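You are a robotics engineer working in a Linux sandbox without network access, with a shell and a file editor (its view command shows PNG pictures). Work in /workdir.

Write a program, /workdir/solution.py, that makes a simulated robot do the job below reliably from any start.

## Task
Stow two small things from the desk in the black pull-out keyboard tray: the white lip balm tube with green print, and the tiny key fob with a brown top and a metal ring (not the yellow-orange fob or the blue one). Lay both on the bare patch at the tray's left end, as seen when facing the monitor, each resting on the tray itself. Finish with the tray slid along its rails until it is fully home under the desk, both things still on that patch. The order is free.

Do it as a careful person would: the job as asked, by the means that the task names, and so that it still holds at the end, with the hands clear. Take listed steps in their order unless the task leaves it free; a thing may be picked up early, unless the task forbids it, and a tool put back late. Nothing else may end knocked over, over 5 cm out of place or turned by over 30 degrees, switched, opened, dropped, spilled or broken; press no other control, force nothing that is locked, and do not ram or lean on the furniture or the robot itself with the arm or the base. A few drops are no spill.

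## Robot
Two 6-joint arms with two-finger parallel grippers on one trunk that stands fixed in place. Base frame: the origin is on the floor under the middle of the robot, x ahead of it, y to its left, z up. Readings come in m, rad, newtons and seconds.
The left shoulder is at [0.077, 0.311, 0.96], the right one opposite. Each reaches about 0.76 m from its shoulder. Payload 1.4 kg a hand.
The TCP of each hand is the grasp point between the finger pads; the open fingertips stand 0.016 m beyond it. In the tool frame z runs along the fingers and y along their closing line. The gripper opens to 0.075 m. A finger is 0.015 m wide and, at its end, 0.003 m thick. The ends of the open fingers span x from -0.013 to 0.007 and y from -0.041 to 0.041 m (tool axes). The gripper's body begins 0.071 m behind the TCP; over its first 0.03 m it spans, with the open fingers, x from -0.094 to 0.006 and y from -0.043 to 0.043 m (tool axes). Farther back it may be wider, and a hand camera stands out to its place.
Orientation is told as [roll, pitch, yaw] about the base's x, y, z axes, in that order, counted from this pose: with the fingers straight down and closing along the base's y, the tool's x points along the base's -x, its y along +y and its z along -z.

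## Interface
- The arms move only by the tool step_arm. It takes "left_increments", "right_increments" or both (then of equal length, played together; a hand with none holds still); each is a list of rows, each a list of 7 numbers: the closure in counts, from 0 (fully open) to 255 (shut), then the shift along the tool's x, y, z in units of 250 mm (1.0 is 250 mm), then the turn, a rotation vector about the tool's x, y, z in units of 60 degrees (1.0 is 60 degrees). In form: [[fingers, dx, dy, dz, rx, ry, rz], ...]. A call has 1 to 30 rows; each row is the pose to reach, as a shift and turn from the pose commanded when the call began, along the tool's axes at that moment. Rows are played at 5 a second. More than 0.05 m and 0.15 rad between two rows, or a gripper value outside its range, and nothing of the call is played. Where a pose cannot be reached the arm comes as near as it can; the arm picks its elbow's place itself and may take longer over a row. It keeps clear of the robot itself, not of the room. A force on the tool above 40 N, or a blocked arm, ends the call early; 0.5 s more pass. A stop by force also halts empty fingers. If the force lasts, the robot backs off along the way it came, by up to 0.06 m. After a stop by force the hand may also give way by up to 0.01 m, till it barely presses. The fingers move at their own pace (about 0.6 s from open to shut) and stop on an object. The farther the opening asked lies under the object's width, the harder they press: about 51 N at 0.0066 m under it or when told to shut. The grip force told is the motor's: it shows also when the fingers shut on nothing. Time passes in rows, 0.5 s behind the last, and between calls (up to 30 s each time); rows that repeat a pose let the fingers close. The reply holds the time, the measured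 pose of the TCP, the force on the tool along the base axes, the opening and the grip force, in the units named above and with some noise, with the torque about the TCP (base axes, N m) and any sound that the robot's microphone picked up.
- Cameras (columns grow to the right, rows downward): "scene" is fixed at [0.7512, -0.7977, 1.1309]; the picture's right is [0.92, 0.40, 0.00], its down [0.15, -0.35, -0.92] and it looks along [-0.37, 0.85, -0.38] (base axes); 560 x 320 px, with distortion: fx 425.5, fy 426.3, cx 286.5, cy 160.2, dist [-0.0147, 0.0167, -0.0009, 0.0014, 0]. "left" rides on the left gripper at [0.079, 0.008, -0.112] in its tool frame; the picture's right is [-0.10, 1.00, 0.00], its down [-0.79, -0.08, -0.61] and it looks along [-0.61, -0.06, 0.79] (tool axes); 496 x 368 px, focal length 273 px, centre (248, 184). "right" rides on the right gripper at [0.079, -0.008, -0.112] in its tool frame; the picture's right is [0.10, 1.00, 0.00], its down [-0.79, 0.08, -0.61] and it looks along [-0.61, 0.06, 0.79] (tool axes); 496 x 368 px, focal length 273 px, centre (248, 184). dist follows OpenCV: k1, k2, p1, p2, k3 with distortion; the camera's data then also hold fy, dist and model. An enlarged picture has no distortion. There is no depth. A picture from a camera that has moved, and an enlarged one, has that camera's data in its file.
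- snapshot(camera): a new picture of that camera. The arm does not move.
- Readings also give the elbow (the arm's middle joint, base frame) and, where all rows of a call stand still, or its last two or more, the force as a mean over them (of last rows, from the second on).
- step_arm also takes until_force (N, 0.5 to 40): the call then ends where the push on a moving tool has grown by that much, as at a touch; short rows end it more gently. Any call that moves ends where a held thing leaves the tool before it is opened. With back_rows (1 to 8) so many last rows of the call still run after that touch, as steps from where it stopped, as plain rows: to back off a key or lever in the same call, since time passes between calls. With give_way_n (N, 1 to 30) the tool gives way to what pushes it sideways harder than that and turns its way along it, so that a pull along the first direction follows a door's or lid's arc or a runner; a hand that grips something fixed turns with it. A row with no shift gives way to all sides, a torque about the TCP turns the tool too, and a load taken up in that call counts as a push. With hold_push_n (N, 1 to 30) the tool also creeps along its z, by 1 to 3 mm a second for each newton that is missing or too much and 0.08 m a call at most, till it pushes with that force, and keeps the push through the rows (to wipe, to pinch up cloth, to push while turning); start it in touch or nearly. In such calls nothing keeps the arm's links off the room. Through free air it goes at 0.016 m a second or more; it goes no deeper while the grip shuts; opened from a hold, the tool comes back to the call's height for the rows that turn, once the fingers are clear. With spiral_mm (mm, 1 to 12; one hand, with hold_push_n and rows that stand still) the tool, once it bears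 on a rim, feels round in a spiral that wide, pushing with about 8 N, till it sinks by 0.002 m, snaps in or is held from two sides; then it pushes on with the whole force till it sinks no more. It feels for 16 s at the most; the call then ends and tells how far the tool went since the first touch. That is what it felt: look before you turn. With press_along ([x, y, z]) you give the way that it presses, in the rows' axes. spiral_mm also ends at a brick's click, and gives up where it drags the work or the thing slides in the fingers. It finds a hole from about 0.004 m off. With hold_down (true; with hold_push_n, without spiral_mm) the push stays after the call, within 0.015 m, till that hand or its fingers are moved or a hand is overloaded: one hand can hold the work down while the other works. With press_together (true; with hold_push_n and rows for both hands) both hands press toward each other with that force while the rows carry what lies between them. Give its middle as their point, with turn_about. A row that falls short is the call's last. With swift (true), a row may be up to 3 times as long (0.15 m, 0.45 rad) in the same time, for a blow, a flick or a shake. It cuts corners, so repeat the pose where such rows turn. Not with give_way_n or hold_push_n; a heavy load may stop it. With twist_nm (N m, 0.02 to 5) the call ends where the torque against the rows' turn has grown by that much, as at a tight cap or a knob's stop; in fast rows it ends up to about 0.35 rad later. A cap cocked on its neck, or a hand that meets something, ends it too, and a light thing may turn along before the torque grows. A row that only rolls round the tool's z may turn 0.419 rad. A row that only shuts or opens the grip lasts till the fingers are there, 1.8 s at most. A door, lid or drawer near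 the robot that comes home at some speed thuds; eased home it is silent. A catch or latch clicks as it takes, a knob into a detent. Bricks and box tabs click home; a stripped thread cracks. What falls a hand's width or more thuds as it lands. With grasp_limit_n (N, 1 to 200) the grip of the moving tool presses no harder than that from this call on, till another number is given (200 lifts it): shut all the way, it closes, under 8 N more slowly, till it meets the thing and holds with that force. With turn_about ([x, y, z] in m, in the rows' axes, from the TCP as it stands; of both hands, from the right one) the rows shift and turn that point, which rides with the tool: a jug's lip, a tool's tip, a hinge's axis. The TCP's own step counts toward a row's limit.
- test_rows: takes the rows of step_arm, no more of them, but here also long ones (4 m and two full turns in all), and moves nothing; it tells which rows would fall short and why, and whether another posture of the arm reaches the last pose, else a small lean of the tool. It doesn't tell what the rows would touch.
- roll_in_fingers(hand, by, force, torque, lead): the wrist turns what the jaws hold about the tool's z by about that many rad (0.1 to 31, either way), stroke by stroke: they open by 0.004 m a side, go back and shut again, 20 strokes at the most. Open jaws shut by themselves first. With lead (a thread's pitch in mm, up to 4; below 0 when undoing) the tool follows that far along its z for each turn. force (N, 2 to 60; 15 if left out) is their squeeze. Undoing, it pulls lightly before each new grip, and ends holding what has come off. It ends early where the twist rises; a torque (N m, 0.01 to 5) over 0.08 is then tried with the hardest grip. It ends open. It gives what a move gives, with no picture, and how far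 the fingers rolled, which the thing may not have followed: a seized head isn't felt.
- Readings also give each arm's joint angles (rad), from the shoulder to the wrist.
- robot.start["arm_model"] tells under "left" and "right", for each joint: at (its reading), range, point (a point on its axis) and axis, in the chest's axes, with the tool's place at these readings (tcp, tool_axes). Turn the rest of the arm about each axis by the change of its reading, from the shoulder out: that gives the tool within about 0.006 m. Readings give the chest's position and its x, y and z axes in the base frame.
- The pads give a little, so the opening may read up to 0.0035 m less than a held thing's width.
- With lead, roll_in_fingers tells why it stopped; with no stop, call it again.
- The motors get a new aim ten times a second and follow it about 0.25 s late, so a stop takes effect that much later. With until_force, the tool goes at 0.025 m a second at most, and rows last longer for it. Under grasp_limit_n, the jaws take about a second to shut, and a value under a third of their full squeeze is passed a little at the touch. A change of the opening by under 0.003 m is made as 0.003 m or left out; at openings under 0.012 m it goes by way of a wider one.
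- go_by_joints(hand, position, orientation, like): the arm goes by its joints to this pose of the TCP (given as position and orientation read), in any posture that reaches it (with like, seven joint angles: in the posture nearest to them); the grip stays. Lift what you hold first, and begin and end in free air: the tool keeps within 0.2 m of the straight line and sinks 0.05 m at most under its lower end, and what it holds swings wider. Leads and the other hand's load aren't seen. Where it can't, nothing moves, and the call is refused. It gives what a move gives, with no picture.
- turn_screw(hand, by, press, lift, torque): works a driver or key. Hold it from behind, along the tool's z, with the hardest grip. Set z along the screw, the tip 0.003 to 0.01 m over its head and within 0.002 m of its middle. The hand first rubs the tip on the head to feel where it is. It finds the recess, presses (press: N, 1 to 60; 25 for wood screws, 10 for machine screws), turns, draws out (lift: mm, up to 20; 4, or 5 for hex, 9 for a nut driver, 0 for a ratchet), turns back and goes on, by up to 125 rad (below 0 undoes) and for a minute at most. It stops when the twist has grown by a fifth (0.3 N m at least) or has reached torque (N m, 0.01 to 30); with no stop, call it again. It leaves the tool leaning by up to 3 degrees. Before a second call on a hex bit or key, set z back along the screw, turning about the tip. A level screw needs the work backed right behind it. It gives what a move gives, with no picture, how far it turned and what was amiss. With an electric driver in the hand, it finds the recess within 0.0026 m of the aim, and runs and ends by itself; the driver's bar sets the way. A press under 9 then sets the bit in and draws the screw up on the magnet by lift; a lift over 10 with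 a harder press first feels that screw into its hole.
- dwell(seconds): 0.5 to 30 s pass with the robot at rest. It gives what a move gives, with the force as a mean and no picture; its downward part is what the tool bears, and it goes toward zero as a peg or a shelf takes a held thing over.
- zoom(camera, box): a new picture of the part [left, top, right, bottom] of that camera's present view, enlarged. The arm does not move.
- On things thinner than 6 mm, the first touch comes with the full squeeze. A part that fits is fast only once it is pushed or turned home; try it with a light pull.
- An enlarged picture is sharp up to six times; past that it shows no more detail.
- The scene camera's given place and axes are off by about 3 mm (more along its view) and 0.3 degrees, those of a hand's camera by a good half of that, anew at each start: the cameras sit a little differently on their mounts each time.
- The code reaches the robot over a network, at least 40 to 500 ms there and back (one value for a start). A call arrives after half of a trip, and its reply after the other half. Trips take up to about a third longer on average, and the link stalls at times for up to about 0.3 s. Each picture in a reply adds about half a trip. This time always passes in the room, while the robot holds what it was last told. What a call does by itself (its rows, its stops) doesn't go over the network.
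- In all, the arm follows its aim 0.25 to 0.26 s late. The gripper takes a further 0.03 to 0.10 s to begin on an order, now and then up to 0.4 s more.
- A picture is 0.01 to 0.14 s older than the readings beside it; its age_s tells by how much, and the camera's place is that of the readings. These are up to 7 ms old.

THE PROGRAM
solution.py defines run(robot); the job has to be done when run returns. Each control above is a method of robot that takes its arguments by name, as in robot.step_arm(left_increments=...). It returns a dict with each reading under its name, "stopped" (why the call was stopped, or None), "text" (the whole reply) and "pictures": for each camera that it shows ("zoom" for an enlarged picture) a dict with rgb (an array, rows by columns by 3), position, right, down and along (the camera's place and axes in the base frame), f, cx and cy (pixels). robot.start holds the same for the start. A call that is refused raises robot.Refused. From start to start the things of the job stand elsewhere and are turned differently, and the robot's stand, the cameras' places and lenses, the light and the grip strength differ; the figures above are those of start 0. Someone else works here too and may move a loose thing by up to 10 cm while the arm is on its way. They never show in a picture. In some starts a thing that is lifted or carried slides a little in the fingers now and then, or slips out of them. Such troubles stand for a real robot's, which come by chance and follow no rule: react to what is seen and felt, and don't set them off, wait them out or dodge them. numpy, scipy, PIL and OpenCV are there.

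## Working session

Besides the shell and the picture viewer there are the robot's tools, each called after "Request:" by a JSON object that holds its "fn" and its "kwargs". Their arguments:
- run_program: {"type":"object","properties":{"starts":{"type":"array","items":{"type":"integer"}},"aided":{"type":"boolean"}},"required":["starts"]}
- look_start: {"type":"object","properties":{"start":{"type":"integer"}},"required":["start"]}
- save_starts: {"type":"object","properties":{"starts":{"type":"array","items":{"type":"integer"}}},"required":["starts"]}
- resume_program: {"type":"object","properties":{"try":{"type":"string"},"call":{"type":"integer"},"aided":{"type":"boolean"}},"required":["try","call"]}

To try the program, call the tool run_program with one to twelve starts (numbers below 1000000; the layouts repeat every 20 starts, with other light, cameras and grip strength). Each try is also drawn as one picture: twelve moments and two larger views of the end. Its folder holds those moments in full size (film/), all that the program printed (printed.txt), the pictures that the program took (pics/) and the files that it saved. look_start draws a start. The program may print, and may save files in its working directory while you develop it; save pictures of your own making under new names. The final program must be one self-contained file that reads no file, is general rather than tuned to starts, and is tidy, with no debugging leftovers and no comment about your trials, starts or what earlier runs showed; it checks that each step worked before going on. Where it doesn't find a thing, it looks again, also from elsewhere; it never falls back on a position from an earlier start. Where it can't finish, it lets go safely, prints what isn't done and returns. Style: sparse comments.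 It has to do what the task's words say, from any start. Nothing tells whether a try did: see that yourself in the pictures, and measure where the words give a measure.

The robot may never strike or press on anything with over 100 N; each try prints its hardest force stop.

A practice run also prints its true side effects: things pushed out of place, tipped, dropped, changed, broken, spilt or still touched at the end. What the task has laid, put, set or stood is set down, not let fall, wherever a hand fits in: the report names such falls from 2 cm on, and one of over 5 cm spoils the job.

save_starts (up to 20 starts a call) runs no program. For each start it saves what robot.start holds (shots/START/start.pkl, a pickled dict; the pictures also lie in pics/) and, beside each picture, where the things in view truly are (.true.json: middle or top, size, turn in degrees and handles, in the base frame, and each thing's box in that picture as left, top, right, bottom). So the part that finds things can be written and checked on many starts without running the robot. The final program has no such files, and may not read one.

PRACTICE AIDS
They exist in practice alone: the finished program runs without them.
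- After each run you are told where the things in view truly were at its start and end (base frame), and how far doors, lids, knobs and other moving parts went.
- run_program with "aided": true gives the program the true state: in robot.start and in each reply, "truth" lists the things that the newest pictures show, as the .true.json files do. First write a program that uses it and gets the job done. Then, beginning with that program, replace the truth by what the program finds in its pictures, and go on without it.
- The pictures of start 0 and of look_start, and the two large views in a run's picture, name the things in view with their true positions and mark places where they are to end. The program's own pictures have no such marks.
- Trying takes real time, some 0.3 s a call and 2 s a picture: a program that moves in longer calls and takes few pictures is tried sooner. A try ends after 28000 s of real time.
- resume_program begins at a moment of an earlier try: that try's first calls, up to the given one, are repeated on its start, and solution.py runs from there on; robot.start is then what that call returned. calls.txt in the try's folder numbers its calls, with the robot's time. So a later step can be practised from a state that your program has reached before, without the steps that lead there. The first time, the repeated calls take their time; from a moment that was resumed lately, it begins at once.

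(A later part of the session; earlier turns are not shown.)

Request:
{"fn": "run_program", "kwargs": {"starts": [0,1,2,3,5,11,16,19], "aided": true}}

```text
start 0: the program ran to its end; ended at 327 s after 186 calls; force stops 0; side effects: none; picture: runs/007_start0/film.png
truly, at the start (base frame, m): lip balm middle [0.467, 0.099, 0.715], turned -45.0 degrees; keyboard tray top [0.487, -0.119, 0.568], turned -45.0 degrees; brown key fob middle [0.345, 0.227, 0.712], turned 57.0 degrees; keyboard tray middle [0.714, -0.284, 0.558], slid to 0.24 (shut 0.0, open 0.24); microphone boom wing knob middle [0.494, 0.462, 0.979], turned to 0.0 degrees (shut 0.0, open 90.0); microphone boom swivel middle [0.514, 0.441, 0.977], turned to -0.0 degrees (shut 0.0, open 60.0); microphone boom middle [0.542, 0.457, 1.003], turned to -0.0 degrees (shut 0.0, open 35.0); lip balm cap middle [0.448, 0.079, 0.715], turned -45.0 degrees; brown key fob's button middle [0.342, 0.243, 0.72], slid to -0.0 (shut 0.0, open 0.004); microphone stand middle [0.536, 0.456, 0.834], turned -45.0 degrees; left ctrl key middle [0.497, -0.217, 0.593], slid to -0.0 (shut 0.0, open 0.004); left clamp knob middle [0.513, 0.021, 0.637], turned to 0.0 degrees (shut 0.0, open 90.0); left shift key middle [0.517, -0.211, 0.594], slid to -0.0 (shut 0.0, open 0.004); caps lock key middle [0.527, -0.194, 0.595], slid to -0.0 (shut 0.0, open 0.004); Tab key middle [0.539, -0.179, 0.597], slid to -0.0 (shut 0.0, open 0.004); system key middle [0.514, -0.234, 0.593], slid to -0.0 (shut 0.0, open 0.004)
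truly, at the end (base frame, m): lip balm middle [0.467, 0.099, 0.715], turned -45.0 degrees; keyboard tray top [0.487, -0.119, 0.568], turned -45.0 degrees; brown key fob middle [0.452, -0.152, 0.573], turned -45.0 degrees; keyboard tray middle [0.714, -0.284, 0.558], slid to 0.24 (shut 0.0, open 0.24); brown key fob's button middle [0.468, -0.153, 0.581], slid to -0.0 (shut 0.0, open 0.004); left ctrl key middle [0.497, -0.217, 0.593], slid to -0.0 (shut 0.0, open 0.004); caps lock key middle [0.527, -0.194, 0.595], slid to -0.0 (shut 0.0, open 0.004); Tab key middle [0.539, -0.179, 0.597], slid to -0.0 (shut 0.0, open 0.004); left shift key middle [0.517, -0.211, 0.594], slid to -0.0 (shut 0.0, open 0.004); tick key middle [0.549, -0.162, 0.598], slid to -0.0 (shut 0.0, open 0.004); escape key middle [0.567, -0.145, 0.6], slid to -0.0 (shut 0.0, open 0.004); system key middle [0.514, -0.234, 0.593], slid to -0.0 (shut 0.0, open 0.004); 1 key middle [0.563, -0.176, 0.598], slid to -0.0 (shut 0.0, open 0.004); Q key middle [0.556, -0.196, 0.597], slid to -0.0 (shut 0.0, open 0.004); A key middle [0.546, -0.212, 0.595], slid to -0.0 (shut 0.0, open 0.004); Z key middle [0.539, -0.233, 0.594], slid to -0.0 (shut 0.0, open 0.004)
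truly, parts that move: keyboard tray slides from 0 (shut) to 240 (open) mm: 240 at the start, 240 to 240 on the way, 240 at the end; microphone boom wing knob turns from 0 (shut) to 90 (open) degrees: 0 at the start, 0 to 0 on the way, 0 at the end; microphone boom swivel turns from 0 (shut) to 60 (open) degrees: -0 at the start, -0 to -0 on the way, -0 at the end; microphone boom turns from 0 (shut) to 35 (open) degrees: -0 at the start, -0 to -0 on the way, -0 at the end; brown key fob's button slides from 0 (shut) to 4 (open) mm: -0 at the start, -0 to -0 on the way, -0 at the end; left ctrl key slides from 0 (shut) to 4 (open) mm: -0 at the start, -0 to -0 on the way, -0 at the end; left clamp knob turns from 0 (shut) to 90 (open) degrees: 0 at the start, 0 to 0 on the way, 0 at the end; left shift key slides from 0 (shut) to 4 (open) mm: -0 at the start, -0 to -0 on the way, -0 at the end
 fob, S(0.0254 -0.0375 2 lv0.5680 sc0.96)) -> None cpu2.0
[136 t249.1] settle([ 0.0352 -0.0471  0.582 ](-19,44,0)) -> False @[ 0.0424 -0.0481  0.5889](-20,45,-0) d[-19.   1. -24.] F[ 6. -0.  0.] w0.0423
[136 t249.1] straddle(key fob, S(0.0352 -0.0471 -19 lv0.5680 sc0.82)) -> None |fob [ 0.0158 -0.0228  0.582 ] yaw -28 tilt 0
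[150 t277.1] settle([ 0.0231 -0.0383  0.582 ](-25,44,-0)) -> False @[ 0.0279 -0.0397  0.5877](-25,45,0) d[-20.   4. -26.] F[-7. -0.  7.] w0.0423
[150 t277.1] straddle(key fob, S(0.0231 -0.0383 -25 lv0.5680 sc0.78)) -> None |fob [ 0.013  -0.0185  0.581 ] yaw -61 tilt 2
[162 t298.4] settle([ 0.0147 -0.0267  0.582 ](102,4,25)) -> False @[ 0.0208 -0.0265  0.5919](101,4,26) d[-17.  -2. -27.] F[3. 0. 7.] w0.0423
[162 t298.4] straddle(key fob, S(0.0147 -0.0267 -78 lv0.5680 sc0.85)) -> None |fob [ 0.0073 -0.02    0.581 ] yaw -90 tilt 3
[174 t312.3] settle([ 0.0156 -0.0275  0.582 ](98,-0,25)) -> False @[ 0.0198 -0.0294  0.5907](97,-1,25) d[-18.   4. -35.] F[-12.   1.  14.] w0.0423
[174 t312.3] straddle(key fob, S(0.0156 -0.0275 -82 lv0.5680 sc0.92)) -> None |fob [ 0.0073 -0.02    0.581 ] yaw -90 tilt 3
[185 t325.4] settle([ 0.0152 -0.0241  0.582 ](98,-0,25)) -> False @[ 0.0216 -0.0253  0.5917](98,-0,26) d[-16.   1. -27.] F[-6.  1.  9.] w0.0423
[185 t325.4] straddle(key fob, S(0.0152 -0.0241 -82 lv0.5680 sc0.92)) -> None |fob [ 0.0073 -0.02    0.581 ] yaw -90 tilt 3
Not done (too many tries): the key fob isn't stowed, the lip balm isn't stowed, the tray isn't home.
true origin in final frame [-0.0034  0.0175  0.568 ]

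start 1: the program ran to its end; ended at 151 s after 90 calls; force stops 1, the hardest at 40 N; side effects: none; picture: runs/007_start1/film.png
truly, at the start (base frame, m): lip balm middle [0.467, 0.169, 0.715], turned -45.0 degrees; keyboard tray top [0.487, -0.048, 0.568], turned -45.0 degrees; brown key fob middle [0.418, 0.339, 0.712], turned -71.0 degrees; keyboard tray middle [0.714, -0.213, 0.558], slid to 0.24 (shut 0.0, open 0.24); lip balm cap middle [0.448, 0.15, 0.715], turned -45.0 degrees; brown key fob's button middle [0.432, 0.331, 0.72], slid to -0.0 (shut 0.0, open 0.004); white remote's on button middle [0.609, 0.248, 0.723], slid to -0.0 (shut 0.0, open 0.001); left clamp knob middle [0.513, 0.091, 0.637], turned to 0.0 degrees (shut 0.0, open 90.0); white remote control middle [0.659, 0.232, 0.715], turned 72.0 degrees; left ctrl key middle [0.497, -0.146, 0.593], slid to -0.0 (shut 0.0, open 0.004); left shift key middle [0.517, -0.14, 0.594], slid to -0.0 (shut 0.0, open 0.004); caps lock key middle [0.527, -0.123, 0.595], slid to -0.0 (shut 0.0, open 0.004); microphone boom middle [0.542, 0.527, 1.003], turned to -0.0 degrees (shut 0.0, open 35.0); system key middle [0.514, -0.163, 0.593], slid to -0.0 (shut 0.0, open 0.004); Tab key middle [0.539, -0.108, 0.597], slid to -0.0 (shut 0.0, open 0.004); tick key middle [0.549, -0.091, 0.598], slid to -0.0 (shut 0.0, open 0.004)
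truly, at the end (base frame, m): lip balm middle [0.575, 0.067, 0.576], turned 135.0 degrees; brown key fob middle [0.633, 0.085, 0.573], turned -134.0 degrees; keyboard tray middle [0.844, -0.083, 0.558], slid to 0.0561 (shut 0.0, open 0.24); left ctrl key middle [0.626, -0.017, 0.593], slid to -0.0 (shut 0.0, open 0.004); system key middle [0.643, -0.034, 0.593], slid to -0.0 (shut 0.0, open 0.004); lip balm cap middle [0.556, 0.048, 0.576], turned 136.0 degrees; left Alt key middle [0.66, -0.051, 0.593], slid to -0.0 (shut 0.0, open 0.004); left shift key middle [0.647, -0.01, 0.594], slid to -0.0 (shut 0.0, open 0.004); Z key middle [0.668, -0.032, 0.594], slid to -0.0 (shut 0.0, open 0.004); X key middle [0.682, -0.046, 0.594], slid to -0.0 (shut 0.0, open 0.004); C key middle [0.695, -0.059, 0.594], slid to -0.0 (shut 0.0, open 0.004); caps lock key middle [0.657, 0.006, 0.595], slid to -0.0 (shut 0.0, open 0.004); space key middle [0.71, -0.101, 0.593], slid to -0.0 (shut 0.0, open 0.004); A key middle [0.675, -0.012, 0.595], slid to -0.0 (shut 0.0, open 0.004); V key middle [0.708, -0.073, 0.594], slid to -0.0 (shut 0.0, open 0.004); S key middle [0.689, -0.026, 0.595], slid to -0.0 (shut 0.0, open 0.004)
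truly, parts that move: keyboard tray slides from 0 (shut) to 240 (open) mm: 240 at the start, 56.1 to 240 on the way, 56.1 at the end; brown key fob's button slides from 0 (shut) to 4 (open) mm: -0 at the start, -0 to -0 on the way, -0 at the end; white remote's on button slides from 0 (shut) to 1 (open) mm: -0 at the start, -0 to -0 on the way, -0 at the end; left clamp knob turns from 0 (shut) to 90 (open) degrees: 0 at the start, 0 to 0 on the way, 0 at the end; left ctrl key slides from 0 (shut) to 4 (open) mm: -0 at the start, -0 to -0 on the way, -0 at the end; left shift key slides from 0 (shut) to 4 (open) mm: -0 at the start, -0 to -0 on the way, -0 at the end; caps lock key slides from 0 (shut) to 4 (open) mm: -0 at the start, -0 to -0 on the way, -0 at the end; microphone boom turns from 0 (shut) to 35 (open) degrees: -0 at the start, -0 to -0 on the way, -0 at the end
   !! 88 ['stopped in row 6 (right hand): the force on the tool passed its limit at 40 N (the readings are from after the stop); the commanded pose is now the measured one']
Not done (the tray stopped 0.021 m short of home): the tray isn't home.
true origin in final frame [-0.0008  0.0152  0.568 ]

start 2: the program ran to its end; ended at 220 s after 111 calls; force stops 0; side effects: none; picture: runs/007_start2/film.png
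truly, at the start (base frame, m): lip balm middle [0.361, 0.134, 0.715], turned -45.0 degrees; keyboard tray top [0.381, -0.083, 0.568], turned -45.0 degrees; brown key fob middle [0.424, 0.23, 0.712], turned 76.0 degrees; keyboard tray middle [0.608, -0.249, 0.558], slid to 0.24 (shut 0.0, open 0.24); lip balm cap middle [0.342, 0.115, 0.715], turned -45.0 degrees; brown key fob's button middle [0.417, 0.244, 0.72], slid to -0.0 (shut 0.0, open 0.004); microphone boom swivel middle [0.408, 0.477, 0.977], turned to -0.0 degrees (shut 0.0, open 60.0); microphone boom wing knob middle [0.388, 0.497, 0.979], turned to 0.0 degrees (shut 0.0, open 90.0); white remote's on button middle [0.503, 0.213, 0.723], slid to -0.0 (shut 0.0, open 0.001); microphone boom middle [0.435, 0.492, 1.003], turned to -0.0 degrees (shut 0.0, open 35.0); white remote control middle [0.553, 0.197, 0.715], turned 72.0 degrees; left clamp knob middle [0.407, 0.056, 0.637], turned to 0.0 degrees (shut 0.0, open 90.0); left ctrl key middle [0.391, -0.182, 0.593], slid to -0.0 (shut 0.0, open 0.004); caps lock key middle [0.421, -0.158, 0.595], slid to -0.0 (shut 0.0, open 0.004); left shift key middle [0.411, -0.175, 0.594], slid to -0.0 (shut 0.0, open 0.004); Tab key middle [0.433, -0.143, 0.597], slid to -0.0 (shut 0.0, open 0.004)
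truly, at the end (base frame, m): lip balm middle [0.499, 0.073, 0.576], turned 135.0 degrees; keyboard tray top [0.547, 0.084, 0.568], turned -45.0 degrees; brown key fob middle [0.536, 0.058, 0.573], turned 55.0 degrees; keyboard tray middle [0.774, -0.082, 0.558], slid to 0.0045 (shut 0.0, open 0.24); space key middle [0.64, -0.1, 0.593], slid to -0.0 (shut 0.0, open 0.004); right Alt key middle [0.69, -0.151, 0.593], slid to -0.0 (shut 0.0, open 0.004); left Alt key middle [0.59, -0.05, 0.593], slid to -0.0 (shut 0.0, open 0.004); Fn key middle [0.707, -0.168, 0.593], slid to -0.0 (shut 0.0, open 0.004); system key middle [0.573, -0.033, 0.593], slid to -0.0 (shut 0.0, open 0.004); B key middle [0.652, -0.085, 0.594], slid to -0.0 (shut 0.0, open 0.004); N key middle [0.665, -0.099, 0.594], slid to -0.0 (shut 0.0, open 0.004); V key middle [0.638, -0.072, 0.594], slid to -0.0 (shut 0.0, open 0.004); M key middle [0.678, -0.112, 0.594], slid to -0.0 (shut 0.0, open 0.004); C key middle [0.625, -0.058, 0.594], slid to -0.0 (shut 0.0, open 0.004); comma key middle [0.692, -0.126, 0.594], slid to -0.0 (shut 0.0, open 0.004); X key middle [0.612, -0.045, 0.594], slid to -0.0 (shut 0.0, open 0.004)
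truly, parts that move: keyboard tray slides from 0 (shut) to 240 (open) mm: 240 at the start, 4.5 to 240 on the way, 4.5 at the end; brown key fob's button slides from 0 (shut) to 4 (open) mm: -0 at the start, -0 to -0 on the way, -0 at the end; microphone boom swivel turns from 0 (shut) to 60 (open) degrees: -0 at the start, -0 to -0 on the way, -0 at the end; microphone boom wing knob turns from 0 (shut) to 90 (open) degrees: 0 at the start, 0 to 0 on the way, 0 at the end; white remote's on button slides from 0 (shut) to 1 (open) mm: -0 at the start, -0 to -0 on the way, -0 at the end; microphone boom turns from 0 (shut) to 35 (open) degrees: -0 at the start, -0 to -0 on the way, -0 at the end; left clamp knob turns from 0 (shut) to 90 (open) degrees: 0 at the start, 0 to 0 on the way, 0 at the end; left ctrl key slides from 0 (shut) to 4 (open) mm: -0 at the start, -0 to -0 on the way, -0 at the end
[7 t18.5] spot(key fob, view) -> None |fob [-0.2079  0.2695  0.72  ] yaw 31 tilt 3 |balm [-0.1691  0.1453  0.715 ] yaw 90 tilt 90
[9 t21.6] spot(key fob, view) -> None |fob [-0.2079  0.2695  0.72  ] yaw 31 tilt 3 |balm [-0.1691  0.1453  0.715 ] yaw 90 tilt 90
   !! 109 ['right hand out of reach, approached as far as the arm can: row 3 (row 3: joint 2 at its end (1 is at the shoulder); short by 0.003 m and 0.0 rad)']
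Not done (the tray stopped -0.031 m short of home): the tray isn't home.
true origin in final frame [-0.001   0.0137  0.568 ]

start 3: the program ran to its end; ended at 210 s after 112 calls; force stops 0; side effects: none; picture: runs/007_start3/film.png
truly, at the start (base frame, m): lip balm middle [0.467, 0.17, 0.715], turned -45.0 degrees; keyboard tray top [0.487, -0.048, 0.568], turned -45.0 degrees; brown key fob middle [0.42, 0.337, 0.712], turned -5.0 degrees; keyboard tray middle [0.714, -0.213, 0.558], slid to 0.24 (shut 0.0, open 0.24); microphone boom wing knob middle [0.494, 0.532, 0.979], turned to 0.0 degrees (shut 0.0, open 90.0); microphone boom swivel middle [0.514, 0.512, 0.977], turned to -0.0 degrees (shut 0.0, open 60.0); microphone boom middle [0.541, 0.528, 1.003], turned to -0.0 degrees (shut 0.0, open 35.0); lip balm cap middle [0.448, 0.15, 0.715], turned -45.0 degrees; microphone stand middle [0.536, 0.527, 0.834], turned -45.0 degrees; left ctrl key middle [0.497, -0.146, 0.593], slid to -0.0 (shut 0.0, open 0.004); left shift key middle [0.517, -0.14, 0.594], slid to -0.0 (shut 0.0, open 0.004); left clamp knob middle [0.513, 0.091, 0.637], turned to 0.0 degrees (shut 0.0, open 90.0); caps lock key middle [0.527, -0.123, 0.595], slid to -0.0 (shut 0.0, open 0.004); system key middle [0.514, -0.163, 0.593], slid to -0.0 (shut 0.0, open 0.004); Tab key middle [0.539, -0.108, 0.597], slid to -0.0 (shut 0.0, open 0.004); tick key middle [0.549, -0.091, 0.598], slid to -0.0 (shut 0.0, open 0.004)
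truly, at the end (base frame, m): lip balm middle [0.584, 0.09, 0.576], turned -46.0 degrees; keyboard tray top [0.631, 0.097, 0.568], turned -45.0 degrees; brown key fob middle [0.648, 0.104, 0.573], turned -125.0 degrees; keyboard tray middle [0.858, -0.069, 0.558], slid to 0.0358 (shut 0.0, open 0.24); lip balm cap middle [0.565, 0.071, 0.576], turned -46.0 degrees; left ctrl key middle [0.64, -0.003, 0.593], slid to -0.0 (shut 0.0, open 0.004); left clamp knob middle [0.513, 0.091, 0.637], turned to 0.0 degrees (shut 0.0, open 90.0); system key middle [0.657, -0.02, 0.593], slid to -0.0 (shut 0.0, open 0.004); left Alt key middle [0.674, -0.037, 0.593], slid to -0.0 (shut 0.0, open 0.004); left shift key middle [0.66, 0.004, 0.594], slid to -0.0 (shut 0.0, open 0.004); Z key middle [0.682, -0.018, 0.594], slid to -0.0 (shut 0.0, open 0.004); X key middle [0.695, -0.032, 0.594], slid to -0.0 (shut 0.0, open 0.004); caps lock key middle [0.67, 0.02, 0.595], slid to -0.0 (shut 0.0, open 0.004); C key middle [0.709, -0.045, 0.594], slid to -0.0 (shut 0.0, open 0.004); A key middle [0.689, 0.002, 0.595], slid to -0.0 (shut 0.0, open 0.004); space key middle [0.724, -0.087, 0.593], slid to -0.0 (shut 0.0, open 0.004)
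truly, parts that move: keyboard tray slides from 0 (shut) to 240 (open) mm: 240 at the start, 35.8 to 240 on the way, 35.8 at the end; microphone boom wing knob turns from 0 (shut) to 90 (open) degrees: 0 at the start, 0 to 0 on the way, 0 at the end; microphone boom swivel turns from 0 (shut) to 60 (open) degrees: -0 at the start, -0 to -0 on the way, -0 at the end; microphone boom turns from 0 (shut) to 35 (open) degrees: -0 at the start, -0 to -0 on the way, -0 at the end; left ctrl key slides from 0 (shut) to 4 (open) mm: -0 at the start, -0 to -0 on the way, -0 at the end; left shift key slides from 0 (shut) to 4 (open) mm: -0 at the start, -0 to -0 on the way, -0 at the end; left clamp knob turns from 0 (shut) to 90 (open) degrees: 0 at the start, 0 to 0 on the way, 0 at the end; caps lock key slides from 0 (shut) to 4 (open) mm: -0 at the start, -0 to -0 on the way, -0 at the end
   !! 102 ['right hand out of reach, approached as far as the arm can: row 4 (row 4: joint 2 at its end (1 is at the shoulder); short by 0.003 m and 0.0 rad)']
   !! 105 ['right hand out of reach, approached as far as the arm can: row 2 (row 2: joint 2 at its end (1 is at the shoulder); short by 0.003 m and 0.0 rad)']
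   !! 107 ['right hand out of reach, approached as far as the arm can: row 4 (row 4: joint 2 at its end (1 is at the shoulder); short by 0.004 m and 0.0 rad)']
   !! 109 ['right hand out of reach, approached as far as the arm can: row 2 (row 2: joint 2 at its end (1 is at the shoulder); short by 0.004 m and 0.0 rad)']
Done: the key fob and the lip balm lie on the patch, and the tray is home.
true origin in final frame [0.0024 0.0082 0.568 ]

start 5: the program ran to its end; ended at 132 s after 91 calls; force stops 0; side effects: none; picture: runs/007_start5/film.png
truly, at the start (base frame, m): lip balm middle [0.467, 0.099, 0.715], turned -45.0 degrees; keyboard tray top [0.487, -0.119, 0.568], turned -45.0 degrees; brown key fob middle [0.429, 0.144, 0.712], turned -171.0 degrees; keyboard tray middle [0.714, -0.284, 0.558], slid to 0.24 (shut 0.0, open 0.24); brown key fob's button middle [0.419, 0.132, 0.72], slid to -0.0 (shut 0.0, open 0.004); lip balm cap middle [0.448, 0.079, 0.715], turned -45.0 degrees; white remote's on button middle [0.609, 0.177, 0.723], slid to -0.0 (shut 0.0, open 0.001); white remote's cooler button middle [0.623, 0.163, 0.723], slid to -0.0 (shut 0.0, open 0.001); left clamp knob middle [0.513, 0.021, 0.637], turned to 0.0 degrees (shut 0.0, open 90.0); white remote's warmer button middle [0.629, 0.18, 0.723], slid to -0.0 (shut 0.0, open 0.001); white remote's mode button middle [0.643, 0.166, 0.723], slid to -0.0 (shut 0.0, open 0.001); white remote control middle [0.659, 0.161, 0.715], turned 72.0 degrees; left ctrl key middle [0.497, -0.217, 0.593], slid to -0.0 (shut 0.0, open 0.004); left shift key middle [0.517, -0.211, 0.594], slid to -0.0 (shut 0.0, open 0.004); caps lock key middle [0.527, -0.194, 0.595], slid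 to -0.0 (shut 0.0, open 0.004); Tab key middle [0.539, -0.179, 0.597], slid to -0.0 (shut 0.0, open 0.004)
truly, at the end (base frame, m): lip balm middle [0.467, 0.099, 0.715], turned -45.0 degrees; keyboard tray top [0.487, -0.119, 0.568], turned -45.0 degrees; brown key fob middle [0.518, -0.119, 0.573], turned -137.0 degrees; keyboard tray middle [0.714, -0.284, 0.558], slid to 0.24 (shut 0.0, open 0.24); left ctrl key middle [0.497, -0.217, 0.593], slid to -0.0 (shut 0.0, open 0.004); brown key fob's button middle [0.517, -0.135, 0.581], slid to -0.0 (shut 0.0, open 0.004); caps lock key middle [0.527, -0.194, 0.595], slid to -0.0 (shut 0.0, open 0.004); Tab key middle [0.539, -0.179, 0.597], slid to -0.0 (shut 0.0, open 0.004); left shift key middle [0.517, -0.211, 0.594], slid to -0.0 (shut 0.0, open 0.004); tick key middle [0.549, -0.162, 0.598], slid to -0.0 (shut 0.0, open 0.004); system key middle [0.514, -0.234, 0.593], slid to -0.0 (shut 0.0, open 0.004); escape key middle [0.567, -0.145, 0.6], slid to -0.0 (shut 0.0, open 0.004); 1 key middle [0.563, -0.176, 0.598], slid to -0.0 (shut 0.0, open 0.004); Q key middle [0.556, -0.196, 0.597], slid to -0.0 (shut 0.0, open 0.004); A key middle [0.546, -0.212, 0.595], slid to -0.0 (shut 0.0, open 0.004); Z key middle [0.539, -0.233, 0.594], slid to -0.0 (shut 0.0, open 0.004)
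truly, parts that move: keyboard tray slides from 0 (shut) to 240 (open) mm: 240 at the start, 240 to 240 on the way, 240 at the end; brown key fob's button slides from 0 (shut) to 4 (open) mm: -0 at the start, -0 to -0 on the way, -0 at the end; white remote's on button slides from 0 (shut) to 1 (open) mm: -0 at the start, -0 to -0 on the way, -0 at the end; white remote's cooler button slides from 0 (shut) to 1 (open) mm: -0 at the start, -0 to -0 on the way, -0 at the end; left clamp knob turns from 0 (shut) to 90 (open) degrees: 0 at the start, 0 to 0 on the way, 0 at the end; white remote's warmer button slides from 0 (shut) to 1 (open) mm: -0 at the start, -0 to -0 on the way, -0 at the end; white remote's mode button slides from 0 (shut) to 1 (open) mm: -0 at the start, -0 to -0 on the way, -0 at the end; left ctrl key slides from 0 (shut) to 4 (open) mm: -0 at the start, -0 to -0 on the way, -0 at the end
[50 t80.0] hover(key fob, S(0.0825 0.0266 158 lv0.5680 sc0.94)) -> None
[54 t87.4] hover(key fob, S(0.0418 0.0305 178 lv0.5680 sc0.96)) -> None
[58 t92.0] hover(key fob, S(0.0423 0.0310 -178 lv0.5680 sc0.96)) -> None
[62 t96.7] hover(key fob, S(0.0426 0.0309 -179 lv0.5680 sc0.94)) -> None
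[66 t101.4] hover(key fob, S(0.0415 0.0313 180 lv0.5680 sc0.95)) -> None
[70 t106.1] hover(key fob, S(0.0423 0.0324 -178 lv0.5680 sc0.96)) -> None
[74 t110.7] hover(key fob, S(0.0423 0.0321 175 lv0.5680 sc0.95)) -> None
[78 t115.4] hover(key fob, S(0.0419 0.0323 179 lv0.5680 sc0.95)) -> None
[82 t120.3] hover(key fob, S(0.0424 0.0317 -179 lv0.5680 sc0.95)) -> None
[86 t124.9] hover(key fob, S(0.0423 0.0318 179 lv0.5680 sc0.95)) -> None
[90 t129.6] hover(key fob, S(0.0420 0.0324 -180 lv0.5680 sc0.95)) -> None
Not done (too many tries): the key fob isn't stowed, the lip balm isn't stowed, the tray isn't home.
true origin in final frame [-0.0224  0.0328  0.568 ]

start 11: the program ran to its end; ended at 208 s after 100 calls; force stops 1, the hardest at 40 N; side effects: none; picture: runs/007_start11/film.png
truly, at the start (base frame, m): lip balm middle [0.432, 0.205, 0.715], turned -45.0 degrees; keyboard tray top [0.451, -0.012, 0.568], turned -45.0 degrees; brown key fob middle [0.414, 0.402, 0.712], turned -111.0 degrees; keyboard tray middle [0.678, -0.178, 0.558], slid to 0.24 (shut 0.0, open 0.24); lip balm cap middle [0.413, 0.186, 0.715], turned -45.0 degrees; brown key fob's button middle [0.419, 0.387, 0.72], slid to -0.0 (shut 0.0, open 0.004); white remote's on button middle [0.573, 0.284, 0.723], slid to -0.0 (shut 0.0, open 0.001); white remote's cooler button middle [0.588, 0.27, 0.723], slid to -0.0 (shut 0.0, open 0.001); white remote's warmer button middle [0.593, 0.286, 0.723], slid to -0.0 (shut 0.0, open 0.001); left clamp knob middle [0.477, 0.127, 0.637], turned to 0.0 degrees (shut 0.0, open 90.0); microphone boom swivel middle [0.479, 0.548, 0.977], turned to -0.0 degrees (shut 0.0, open 60.0); microphone boom wing knob middle [0.458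, 0.568, 0.979], turned to 0.0 degrees (shut 0.0, open 90.0); white remote control middle [0.624, 0.267, 0.715], turned 72.0 degrees; microphone boom middle [0.506, 0.563, 1.003], turned to -0.0 degrees (shut 0.0, open 35.0); microphone stand middle [0.501, 0.562, 0.834], turned -45.0 degrees; left speaker grille middle [0.697, 0.43, 0.849], turned -44.0 degrees
truly, at the end (base frame, m): lip balm middle [0.518, 0.111, 0.576], turned -49.0 degrees; keyboard tray top [0.576, 0.113, 0.568], turned -45.0 degrees; brown key fob middle [0.597, 0.13, 0.573], turned -160.0 degrees; keyboard tray middle [0.803, -0.053, 0.558], slid to 0.063 (shut 0.0, open 0.24); left ctrl key middle [0.586, 0.014, 0.593], slid to -0.0 (shut 0.0, open 0.004); system key middle [0.603, -0.003, 0.593], slid to -0.0 (shut 0.0, open 0.004); lip balm cap middle [0.498, 0.093, 0.576], turned -49.0 degrees; left Alt key middle [0.62, -0.02, 0.593], slid to -0.0 (shut 0.0, open 0.004); left shift key middle [0.606, 0.02, 0.594], slid to -0.0 (shut 0.0, open 0.004); Z key middle [0.628, -0.002, 0.594], slid to -0.0 (shut 0.0, open 0.004); X key middle [0.641, -0.015, 0.594], slid to -0.0 (shut 0.0, open 0.004); caps lock key middle [0.617, 0.037, 0.595], slid to -0.0 (shut 0.0, open 0.004); C key middle [0.655, -0.029, 0.594], slid to -0.0 (shut 0.0, open 0.004); A key middle [0.635, 0.019, 0.595], slid to -0.0 (shut 0.0, open 0.004); space key middle [0.67, -0.071, 0.593], slid to -0.0 (shut 0.0, open 0.004); S key middle [0.648, 0.005, 0.595], slid to -0.0 (shut 0.0, open 0.004)
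truly, parts that move: keyboard tray slides from 0 (shut) to 240 (open) mm: 240 at the start, 63 to 240 on the way, 63 at the end; brown key fob's button slides from 0 (shut) to 4 (open) mm: -0 at the start, -0 to -0 on the way, -0 at the end; white remote's on button slides from 0 (shut) to 1 (open) mm: -0 at the start, -0 to -0 on the way, -0 at the end; white remote's cooler button slides from 0 (shut) to 1 (open) mm: -0 at the start, -0 to -0 on the way, -0 at the end; white remote's warmer button slides from 0 (shut) to 1 (open) mm: -0 at the start, -0 to -0 on the way, -0 at the end; left clamp knob turns from 0 (shut) to 90 (open) degrees: 0 at the start, 0 to 0 on the way, 0 at the end; microphone boom swivel turns from 0 (shut) to 60 (open) degrees: -0 at the start, -0 to -0 on the way, -0 at the end; microphone boom wing knob turns from 0 (shut) to 90 (open) degrees: 0 at the start, 0 to 0 on the way, 0 at the end
   !! 98 ['stopped in row 5 (right hand): the force on the tool passed its limit at 40 N (the readings are from after the stop); the commanded pose is now the measured one']
Not done (the tray stopped 0.027 m short of home): the tray isn't home.
true origin in final frame [-0.0048  0.017   0.568 ]

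start 16: the program ran to its end; ended at 274 s after 115 calls; force stops 0; side effects: none; picture: runs/007_start16/film.png
truly, at the start (base frame, m): lip balm middle [0.467, 0.169, 0.715], turned -45.0 degrees; keyboard tray top [0.487, -0.048, 0.568], turned -45.0 degrees; brown key fob middle [0.411, 0.405, 0.712], turned -153.0 degrees; keyboard tray middle [0.714, -0.213, 0.558], slid to 0.24 (shut 0.0, open 0.24); lip balm cap middle [0.448, 0.15, 0.715], turned -45.0 degrees; brown key fob's button middle [0.405, 0.39, 0.72], slid to -0.0 (shut 0.0, open 0.004); microphone boom swivel middle [0.514, 0.512, 0.977], turned to -0.0 degrees (shut 0.0, open 60.0); microphone boom wing knob middle [0.494, 0.532, 0.979], turned to 0.0 degrees (shut 0.0, open 90.0); microphone boom middle [0.542, 0.527, 1.003], turned to -0.0 degrees (shut 0.0, open 35.0); left ctrl key middle [0.497, -0.146, 0.593], slid to -0.0 (shut 0.0, open 0.004); left clamp knob middle [0.513, 0.091, 0.637], turned to 0.0 degrees (shut 0.0, open 90.0); left shift key middle [0.517, -0.14, 0.594], slid to -0.0 (shut 0.0, open 0.004); caps lock key middle [0.527, -0.123, 0.595], slid to -0.0 (shut 0.0, open 0.004); system key middle [0.514, -0.163, 0.593], slid to -0.0 (shut 0.0, open 0.004); Tab key middle [0.539, -0.108, 0.597], slid to -0.0 (shut 0.0, open 0.004); tick key middle [0.549, -0.091, 0.598], slid to -0.0 (shut 0.0, open 0.004)
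truly, at the end (base frame, m): lip balm middle [0.467, 0.169, 0.715], turned -45.0 degrees; keyboard tray top [0.487, -0.048, 0.568], turned -45.0 degrees; brown key fob middle [0.411, 0.405, 0.712], turned -153.0 degrees; keyboard tray middle [0.714, -0.213, 0.558], slid to 0.24 (shut 0.0, open 0.24); microphone stand middle [0.551, 0.514, 0.834], turned -31.0 degrees; microphone boom swivel middle [0.533, 0.494, 0.977], turned to 3.1 degrees (shut 0.0, open 60.0); lip balm cap middle [0.448, 0.15, 0.715], turned -45.0 degrees; white remote's on button middle [0.609, 0.248, 0.723], slid to -0.0 (shut 0.0, open 0.001); white remote's warmer button middle [0.629, 0.251, 0.723], slid to -0.0 (shut 0.0, open 0.001); microphone boom middle [0.555, 0.517, 1.003], turned to -0.0 degrees (shut 0.0, open 35.0); white remote's cooler button middle [0.623, 0.234, 0.723], slid to -0.0 (shut 0.0, open 0.001); white remote's mode button middle [0.643, 0.237, 0.723], slid to -0.0 (shut 0.0, open 0.001); white remote control middle [0.659, 0.232, 0.715], turned 72.0 degrees; left speaker grille middle [0.733, 0.394, 0.849], turned -44.0 degrees; left clamp knob middle [0.513, 0.091, 0.637], turned to 0.0 degrees (shut 0.0, open 90.0); left speaker middle [0.793, 0.457, 0.836], turned -44.0 degrees
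truly, parts that move: keyboard tray slides from 0 (shut) to 240 (open) mm: 240 at the start, 240 to 240 on the way, 240 at the end; brown key fob's button slides from 0 (shut) to 4 (open) mm: -0 at the start, -0 to -0 on the way, -0 at the end; microphone boom swivel turns from 0 (shut) to 60 (open) degrees: -0 at the start, -0 to 3.1 on the way, 3.1 at the end; microphone boom wing knob turns from 0 (shut) to 90 (open) degrees: 0 at the start, 0 to 0 on the way, 0 at the end; microphone boom turns from 0 (shut) to 35 (open) degrees: -0 at the start, -0 to -0 on the way, -0 at the end; left ctrl key slides from 0 (shut) to 4 (open) mm: -0 at the start, -0 to -0 on the way, -0 at the end; left clamp knob turns from 0 (shut) to 90 (open) degrees: 0 at the start, 0 to 0 on the way, 0 at the end; left shift key slides from 0 (shut) to 4 (open) mm: -0 at the start, -0 to -0 on the way, -0 at the end
[87 t205.9] spot(key fob, view) -> None |fob [-0.4038  0.305   0.712 ] yaw 162 tilt 3 |balm [-0.1985  0.169   0.715 ] yaw 90 tilt 90
[87 t205.9] hover(key fob, S(-0.3751 0.2914 163 lv0.7070 sc0.90)) -> None cpu1.4
[95 t227.5] spot(key fob, view) -> None |fob [-0.3976  0.2901  0.72  ] yaw 162 tilt 3 |balm [-0.1985  0.169   0.715 ] yaw 90 tilt 90
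[96 t227.5] spot(key fob, view) -> None |fob [-0.3976  0.2901  0.72  ] yaw 162 tilt 3 |balm [-0.1985  0.169   0.715 ] yaw 90 tilt 90
[96 t227.5] hover(key fob, S(-0.3748 0.2910 162 lv0.7070 sc0.90)) -> None cpu1.5
[104 t249.4] spot(key fob, view) -> None |fob [-0.3976  0.2901  0.72  ] yaw 162 tilt 3 |balm [-0.1985  0.169   0.715 ] yaw 90 tilt 90
[105 t249.4] spot(key fob, view) -> None |fob [-0.4038  0.305   0.712 ] yaw 162 tilt 3 |balm [-0.1985  0.169   0.715 ] yaw 90 tilt 90
[105 t249.4] hover(key fob, S(-0.3750 0.2904 164 lv0.7070 sc0.89)) -> None cpu1.5
[113 t270.8] spot(key fob, view) -> None |fob [-0.3976  0.2901  0.72  ] yaw 162 tilt 3 |balm [-0.1985  0.169   0.715 ] yaw 90 tilt 90
[114 t270.8] spot(key fob, view) -> None |fob [-0.4038  0.305   0.712 ] yaw 162 tilt 3 |balm [-0.1985  0.169   0.715 ] yaw 90 tilt 90
[114 t270.8] hover(key fob, S(-0.3747 0.2912 165 lv0.7070 sc0.88)) -> None cpu1.5
Not done (too many tries): the key fob isn't stowed, the lip balm isn't stowed, the tray isn't home.
true origin in final frame [-0.0321  0.0352  0.568 ]

start 19: the program ran to its end; ended at 336 s after 190 calls; force stops 0; side effects: none; picture: runs/007_start19/film.png
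truly, at the start (base frame, m): lip balm middle [0.396, 0.099, 0.715], turned -45.0 degrees; keyboard tray top [0.416, -0.118, 0.568], turned -45.0 degrees; brown key fob middle [0.277, 0.255, 0.712], turned -51.0 degrees; keyboard tray middle [0.643, -0.284, 0.558], slid to 0.24 (shut 0.0, open 0.24); microphone boom wing knob middle [0.423, 0.462, 0.979], turned to 0.0 degrees (shut 0.0, open 90.0); microphone boom swivel middle [0.443, 0.441, 0.977], turned to -0.0 degrees (shut 0.0, open 60.0); microphone boom middle [0.471, 0.457, 1.003], turned to -0.0 degrees (shut 0.0, open 35.0); microphone lead loop middle [0.555, 0.6, 0.995]; microphone stand middle [0.465, 0.456, 0.834], turned -45.0 degrees; brown key fob's button middle [0.292, 0.253, 0.72], slid to -0.0 (shut 0.0, open 0.004); lip balm cap middle [0.378, 0.08, 0.715], turned -45.0 degrees; microphone middle [0.625, 0.598, 1.02], turned to -0.0 degrees (shut 0.0, open 30.0); pop filter middle [0.666, 0.554, 1.032], turned to 0.0 degrees (shut 0.0, open 45.0); left clamp knob middle [0.442, 0.021, 0.637], turned to 0.0 degrees (shut 0.0, open 90.0); left ctrl key middle [0.426, -0.217, 0.593], slid to -0.0 (shut 0.0, open 0.004); left speaker grille middle [0.662, 0.324, 0.849], turned -44.0 degrees
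truly, at the end (base frame, m): lip balm middle [0.396, 0.099, 0.715], turned -45.0 degrees; keyboard tray top [0.416, -0.118, 0.568], turned -45.0 degrees; brown key fob middle [0.434, -0.123, 0.573], turned -124.0 degrees; keyboard tray middle [0.643, -0.284, 0.558], slid to 0.24 (shut 0.0, open 0.24); brown key fob's button middle [0.436, -0.139, 0.581], slid to -0.0 (shut 0.0, open 0.004); tick key middle [0.479, -0.162, 0.598], slid to -0.0 (shut 0.0, open 0.004); Tab key middle [0.468, -0.179, 0.597], slid to -0.0 (shut 0.0, open 0.004); escape key middle [0.496, -0.144, 0.6], slid to -0.0 (shut 0.0, open 0.004); caps lock key middle [0.457, -0.194, 0.595], slid to -0.0 (shut 0.0, open 0.004); 1 key middle [0.492, -0.175, 0.598], slid to -0.0 (shut 0.0, open 0.004); left shift key middle [0.446, -0.21, 0.594], slid to -0.0 (shut 0.0, open 0.004); Q key middle [0.485, -0.195, 0.597], slid to -0.0 (shut 0.0, open 0.004); left ctrl key middle [0.426, -0.217, 0.593], slid to -0.0 (shut 0.0, open 0.004); A key middle [0.475, -0.212, 0.595], slid to -0.0 (shut 0.0, open 0.004); 2 key middle [0.505, -0.189, 0.598], slid to -0.0 (shut 0.0, open 0.004); F1 key middle [0.523, -0.171, 0.6], slid to -0.0 (shut 0.0, open 0.004)
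truly, parts that move: keyboard tray slides from 0 (shut) to 240 (open) mm: 240 at the start, 240 to 240 on the way, 240 at the end; microphone boom wing knob turns from 0 (shut) to 90 (open) degrees: 0 at the start, 0 to 0 on the way, 0 at the end; microphone boom swivel turns from 0 (shut) to 60 (open) degrees: -0 at the start, -0 to -0 on the way, -0 at the end; microphone boom turns from 0 (shut) to 35 (open) degrees: -0 at the start, -0 to -0 on the way, -0 at the end; brown key fob's button slides from 0 (shut) to 4 (open) mm: -0 at the start, -0 to -0 on the way, -0 at the end; microphone turns from 0 (shut) to 30 (open) degrees: -0 at the start, -0 to -0 on the way, -0 at the end; pop filter turns from 0 (shut) to 45 (open) degrees: 0 at the start, 0 to 0 on the way, 0 at the end; left clamp knob turns from 0 (shut) to 90 (open) degrees: 0 at the start, 0 to 0 on the way, 0 at the end
 0.0008 0.582 ](-2,32,-0)) -> False @[0.0485 0.0003 0.5866](-2,33,0) d[-20.   3. -27.] F[0. 1. 5.] w0.0421
[120 t208.1] straddle(key fob, S(0.0448 0.0008 -167 lv0.5680 sc0.96)) -> None |fob [0.0222 0.0155 0.581 ] yaw -169 tilt 3
[135 t235.7] settle([0.0431 0.0008 0.582 ](14,36,10)) -> False @[ 0.0566 -0.0013  0.6037](15,38,11) d[-19.   3. -33.] F[-12.   1.  14.] w0.0421
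[135 t235.7] straddle(key fob, S(0.0431 0.0008 -166 lv0.5680 sc0.95)) -> None |fob [0.0222 0.0155 0.581 ] yaw -169 tilt 3
[144 t254.3] straddle(key fob, S(0.0474 0.0019 -165 lv0.5680 sc0.96)) -> None |fob [0.0222 0.0155 0.581 ] yaw -169 tilt 3
[159 t281.0] settle([0.0448 0.001  0.582 ](-2,32,-0)) -> False @[0.0485 0.0001 0.5861](-2,33,0) d[-18.   5. -25.] F[-12.   1.  11.] w0.0421
[159 t281.0] straddle(key fob, S(0.0448 0.0010 -167 lv0.5680 sc0.96)) -> None |fob [0.0222 0.0155 0.581 ] yaw -169 tilt 3
[174 t307.7] settle([0.0446 0.0011 0.582 ](-2,32,-0)) -> False @[0.049  0.0003 0.5864](-1,33,0) d[-21.   6. -27.] F[-1. -0.  5.] w0.0421
[174 t307.7] straddle(key fob, S(0.0446 0.0011 -167 lv0.5680 sc0.97)) -> None |fob [0.0222 0.0155 0.581 ] yaw -169 tilt 3
[189 t334.2] settle([0.0447 0.0012 0.582 ](-1,32,-0)) -> False @[ 0.0493 -0.0008  0.587 ](-1,33,0) d[-22.   5. -27.] F[12. -1.  0.] w0.0421
[189 t334.2] straddle(key fob, S(0.0447 0.0012 -166 lv0.5680 sc0.97)) -> None |fob [0.0222 0.0155 0.581 ] yaw -169 tilt 3
Not done (too many tries): the key fob isn't stowed, the lip balm isn't stowed, the tray isn't home.
true origin in final frame [-0.0068  0.0164  0.568 ]
```

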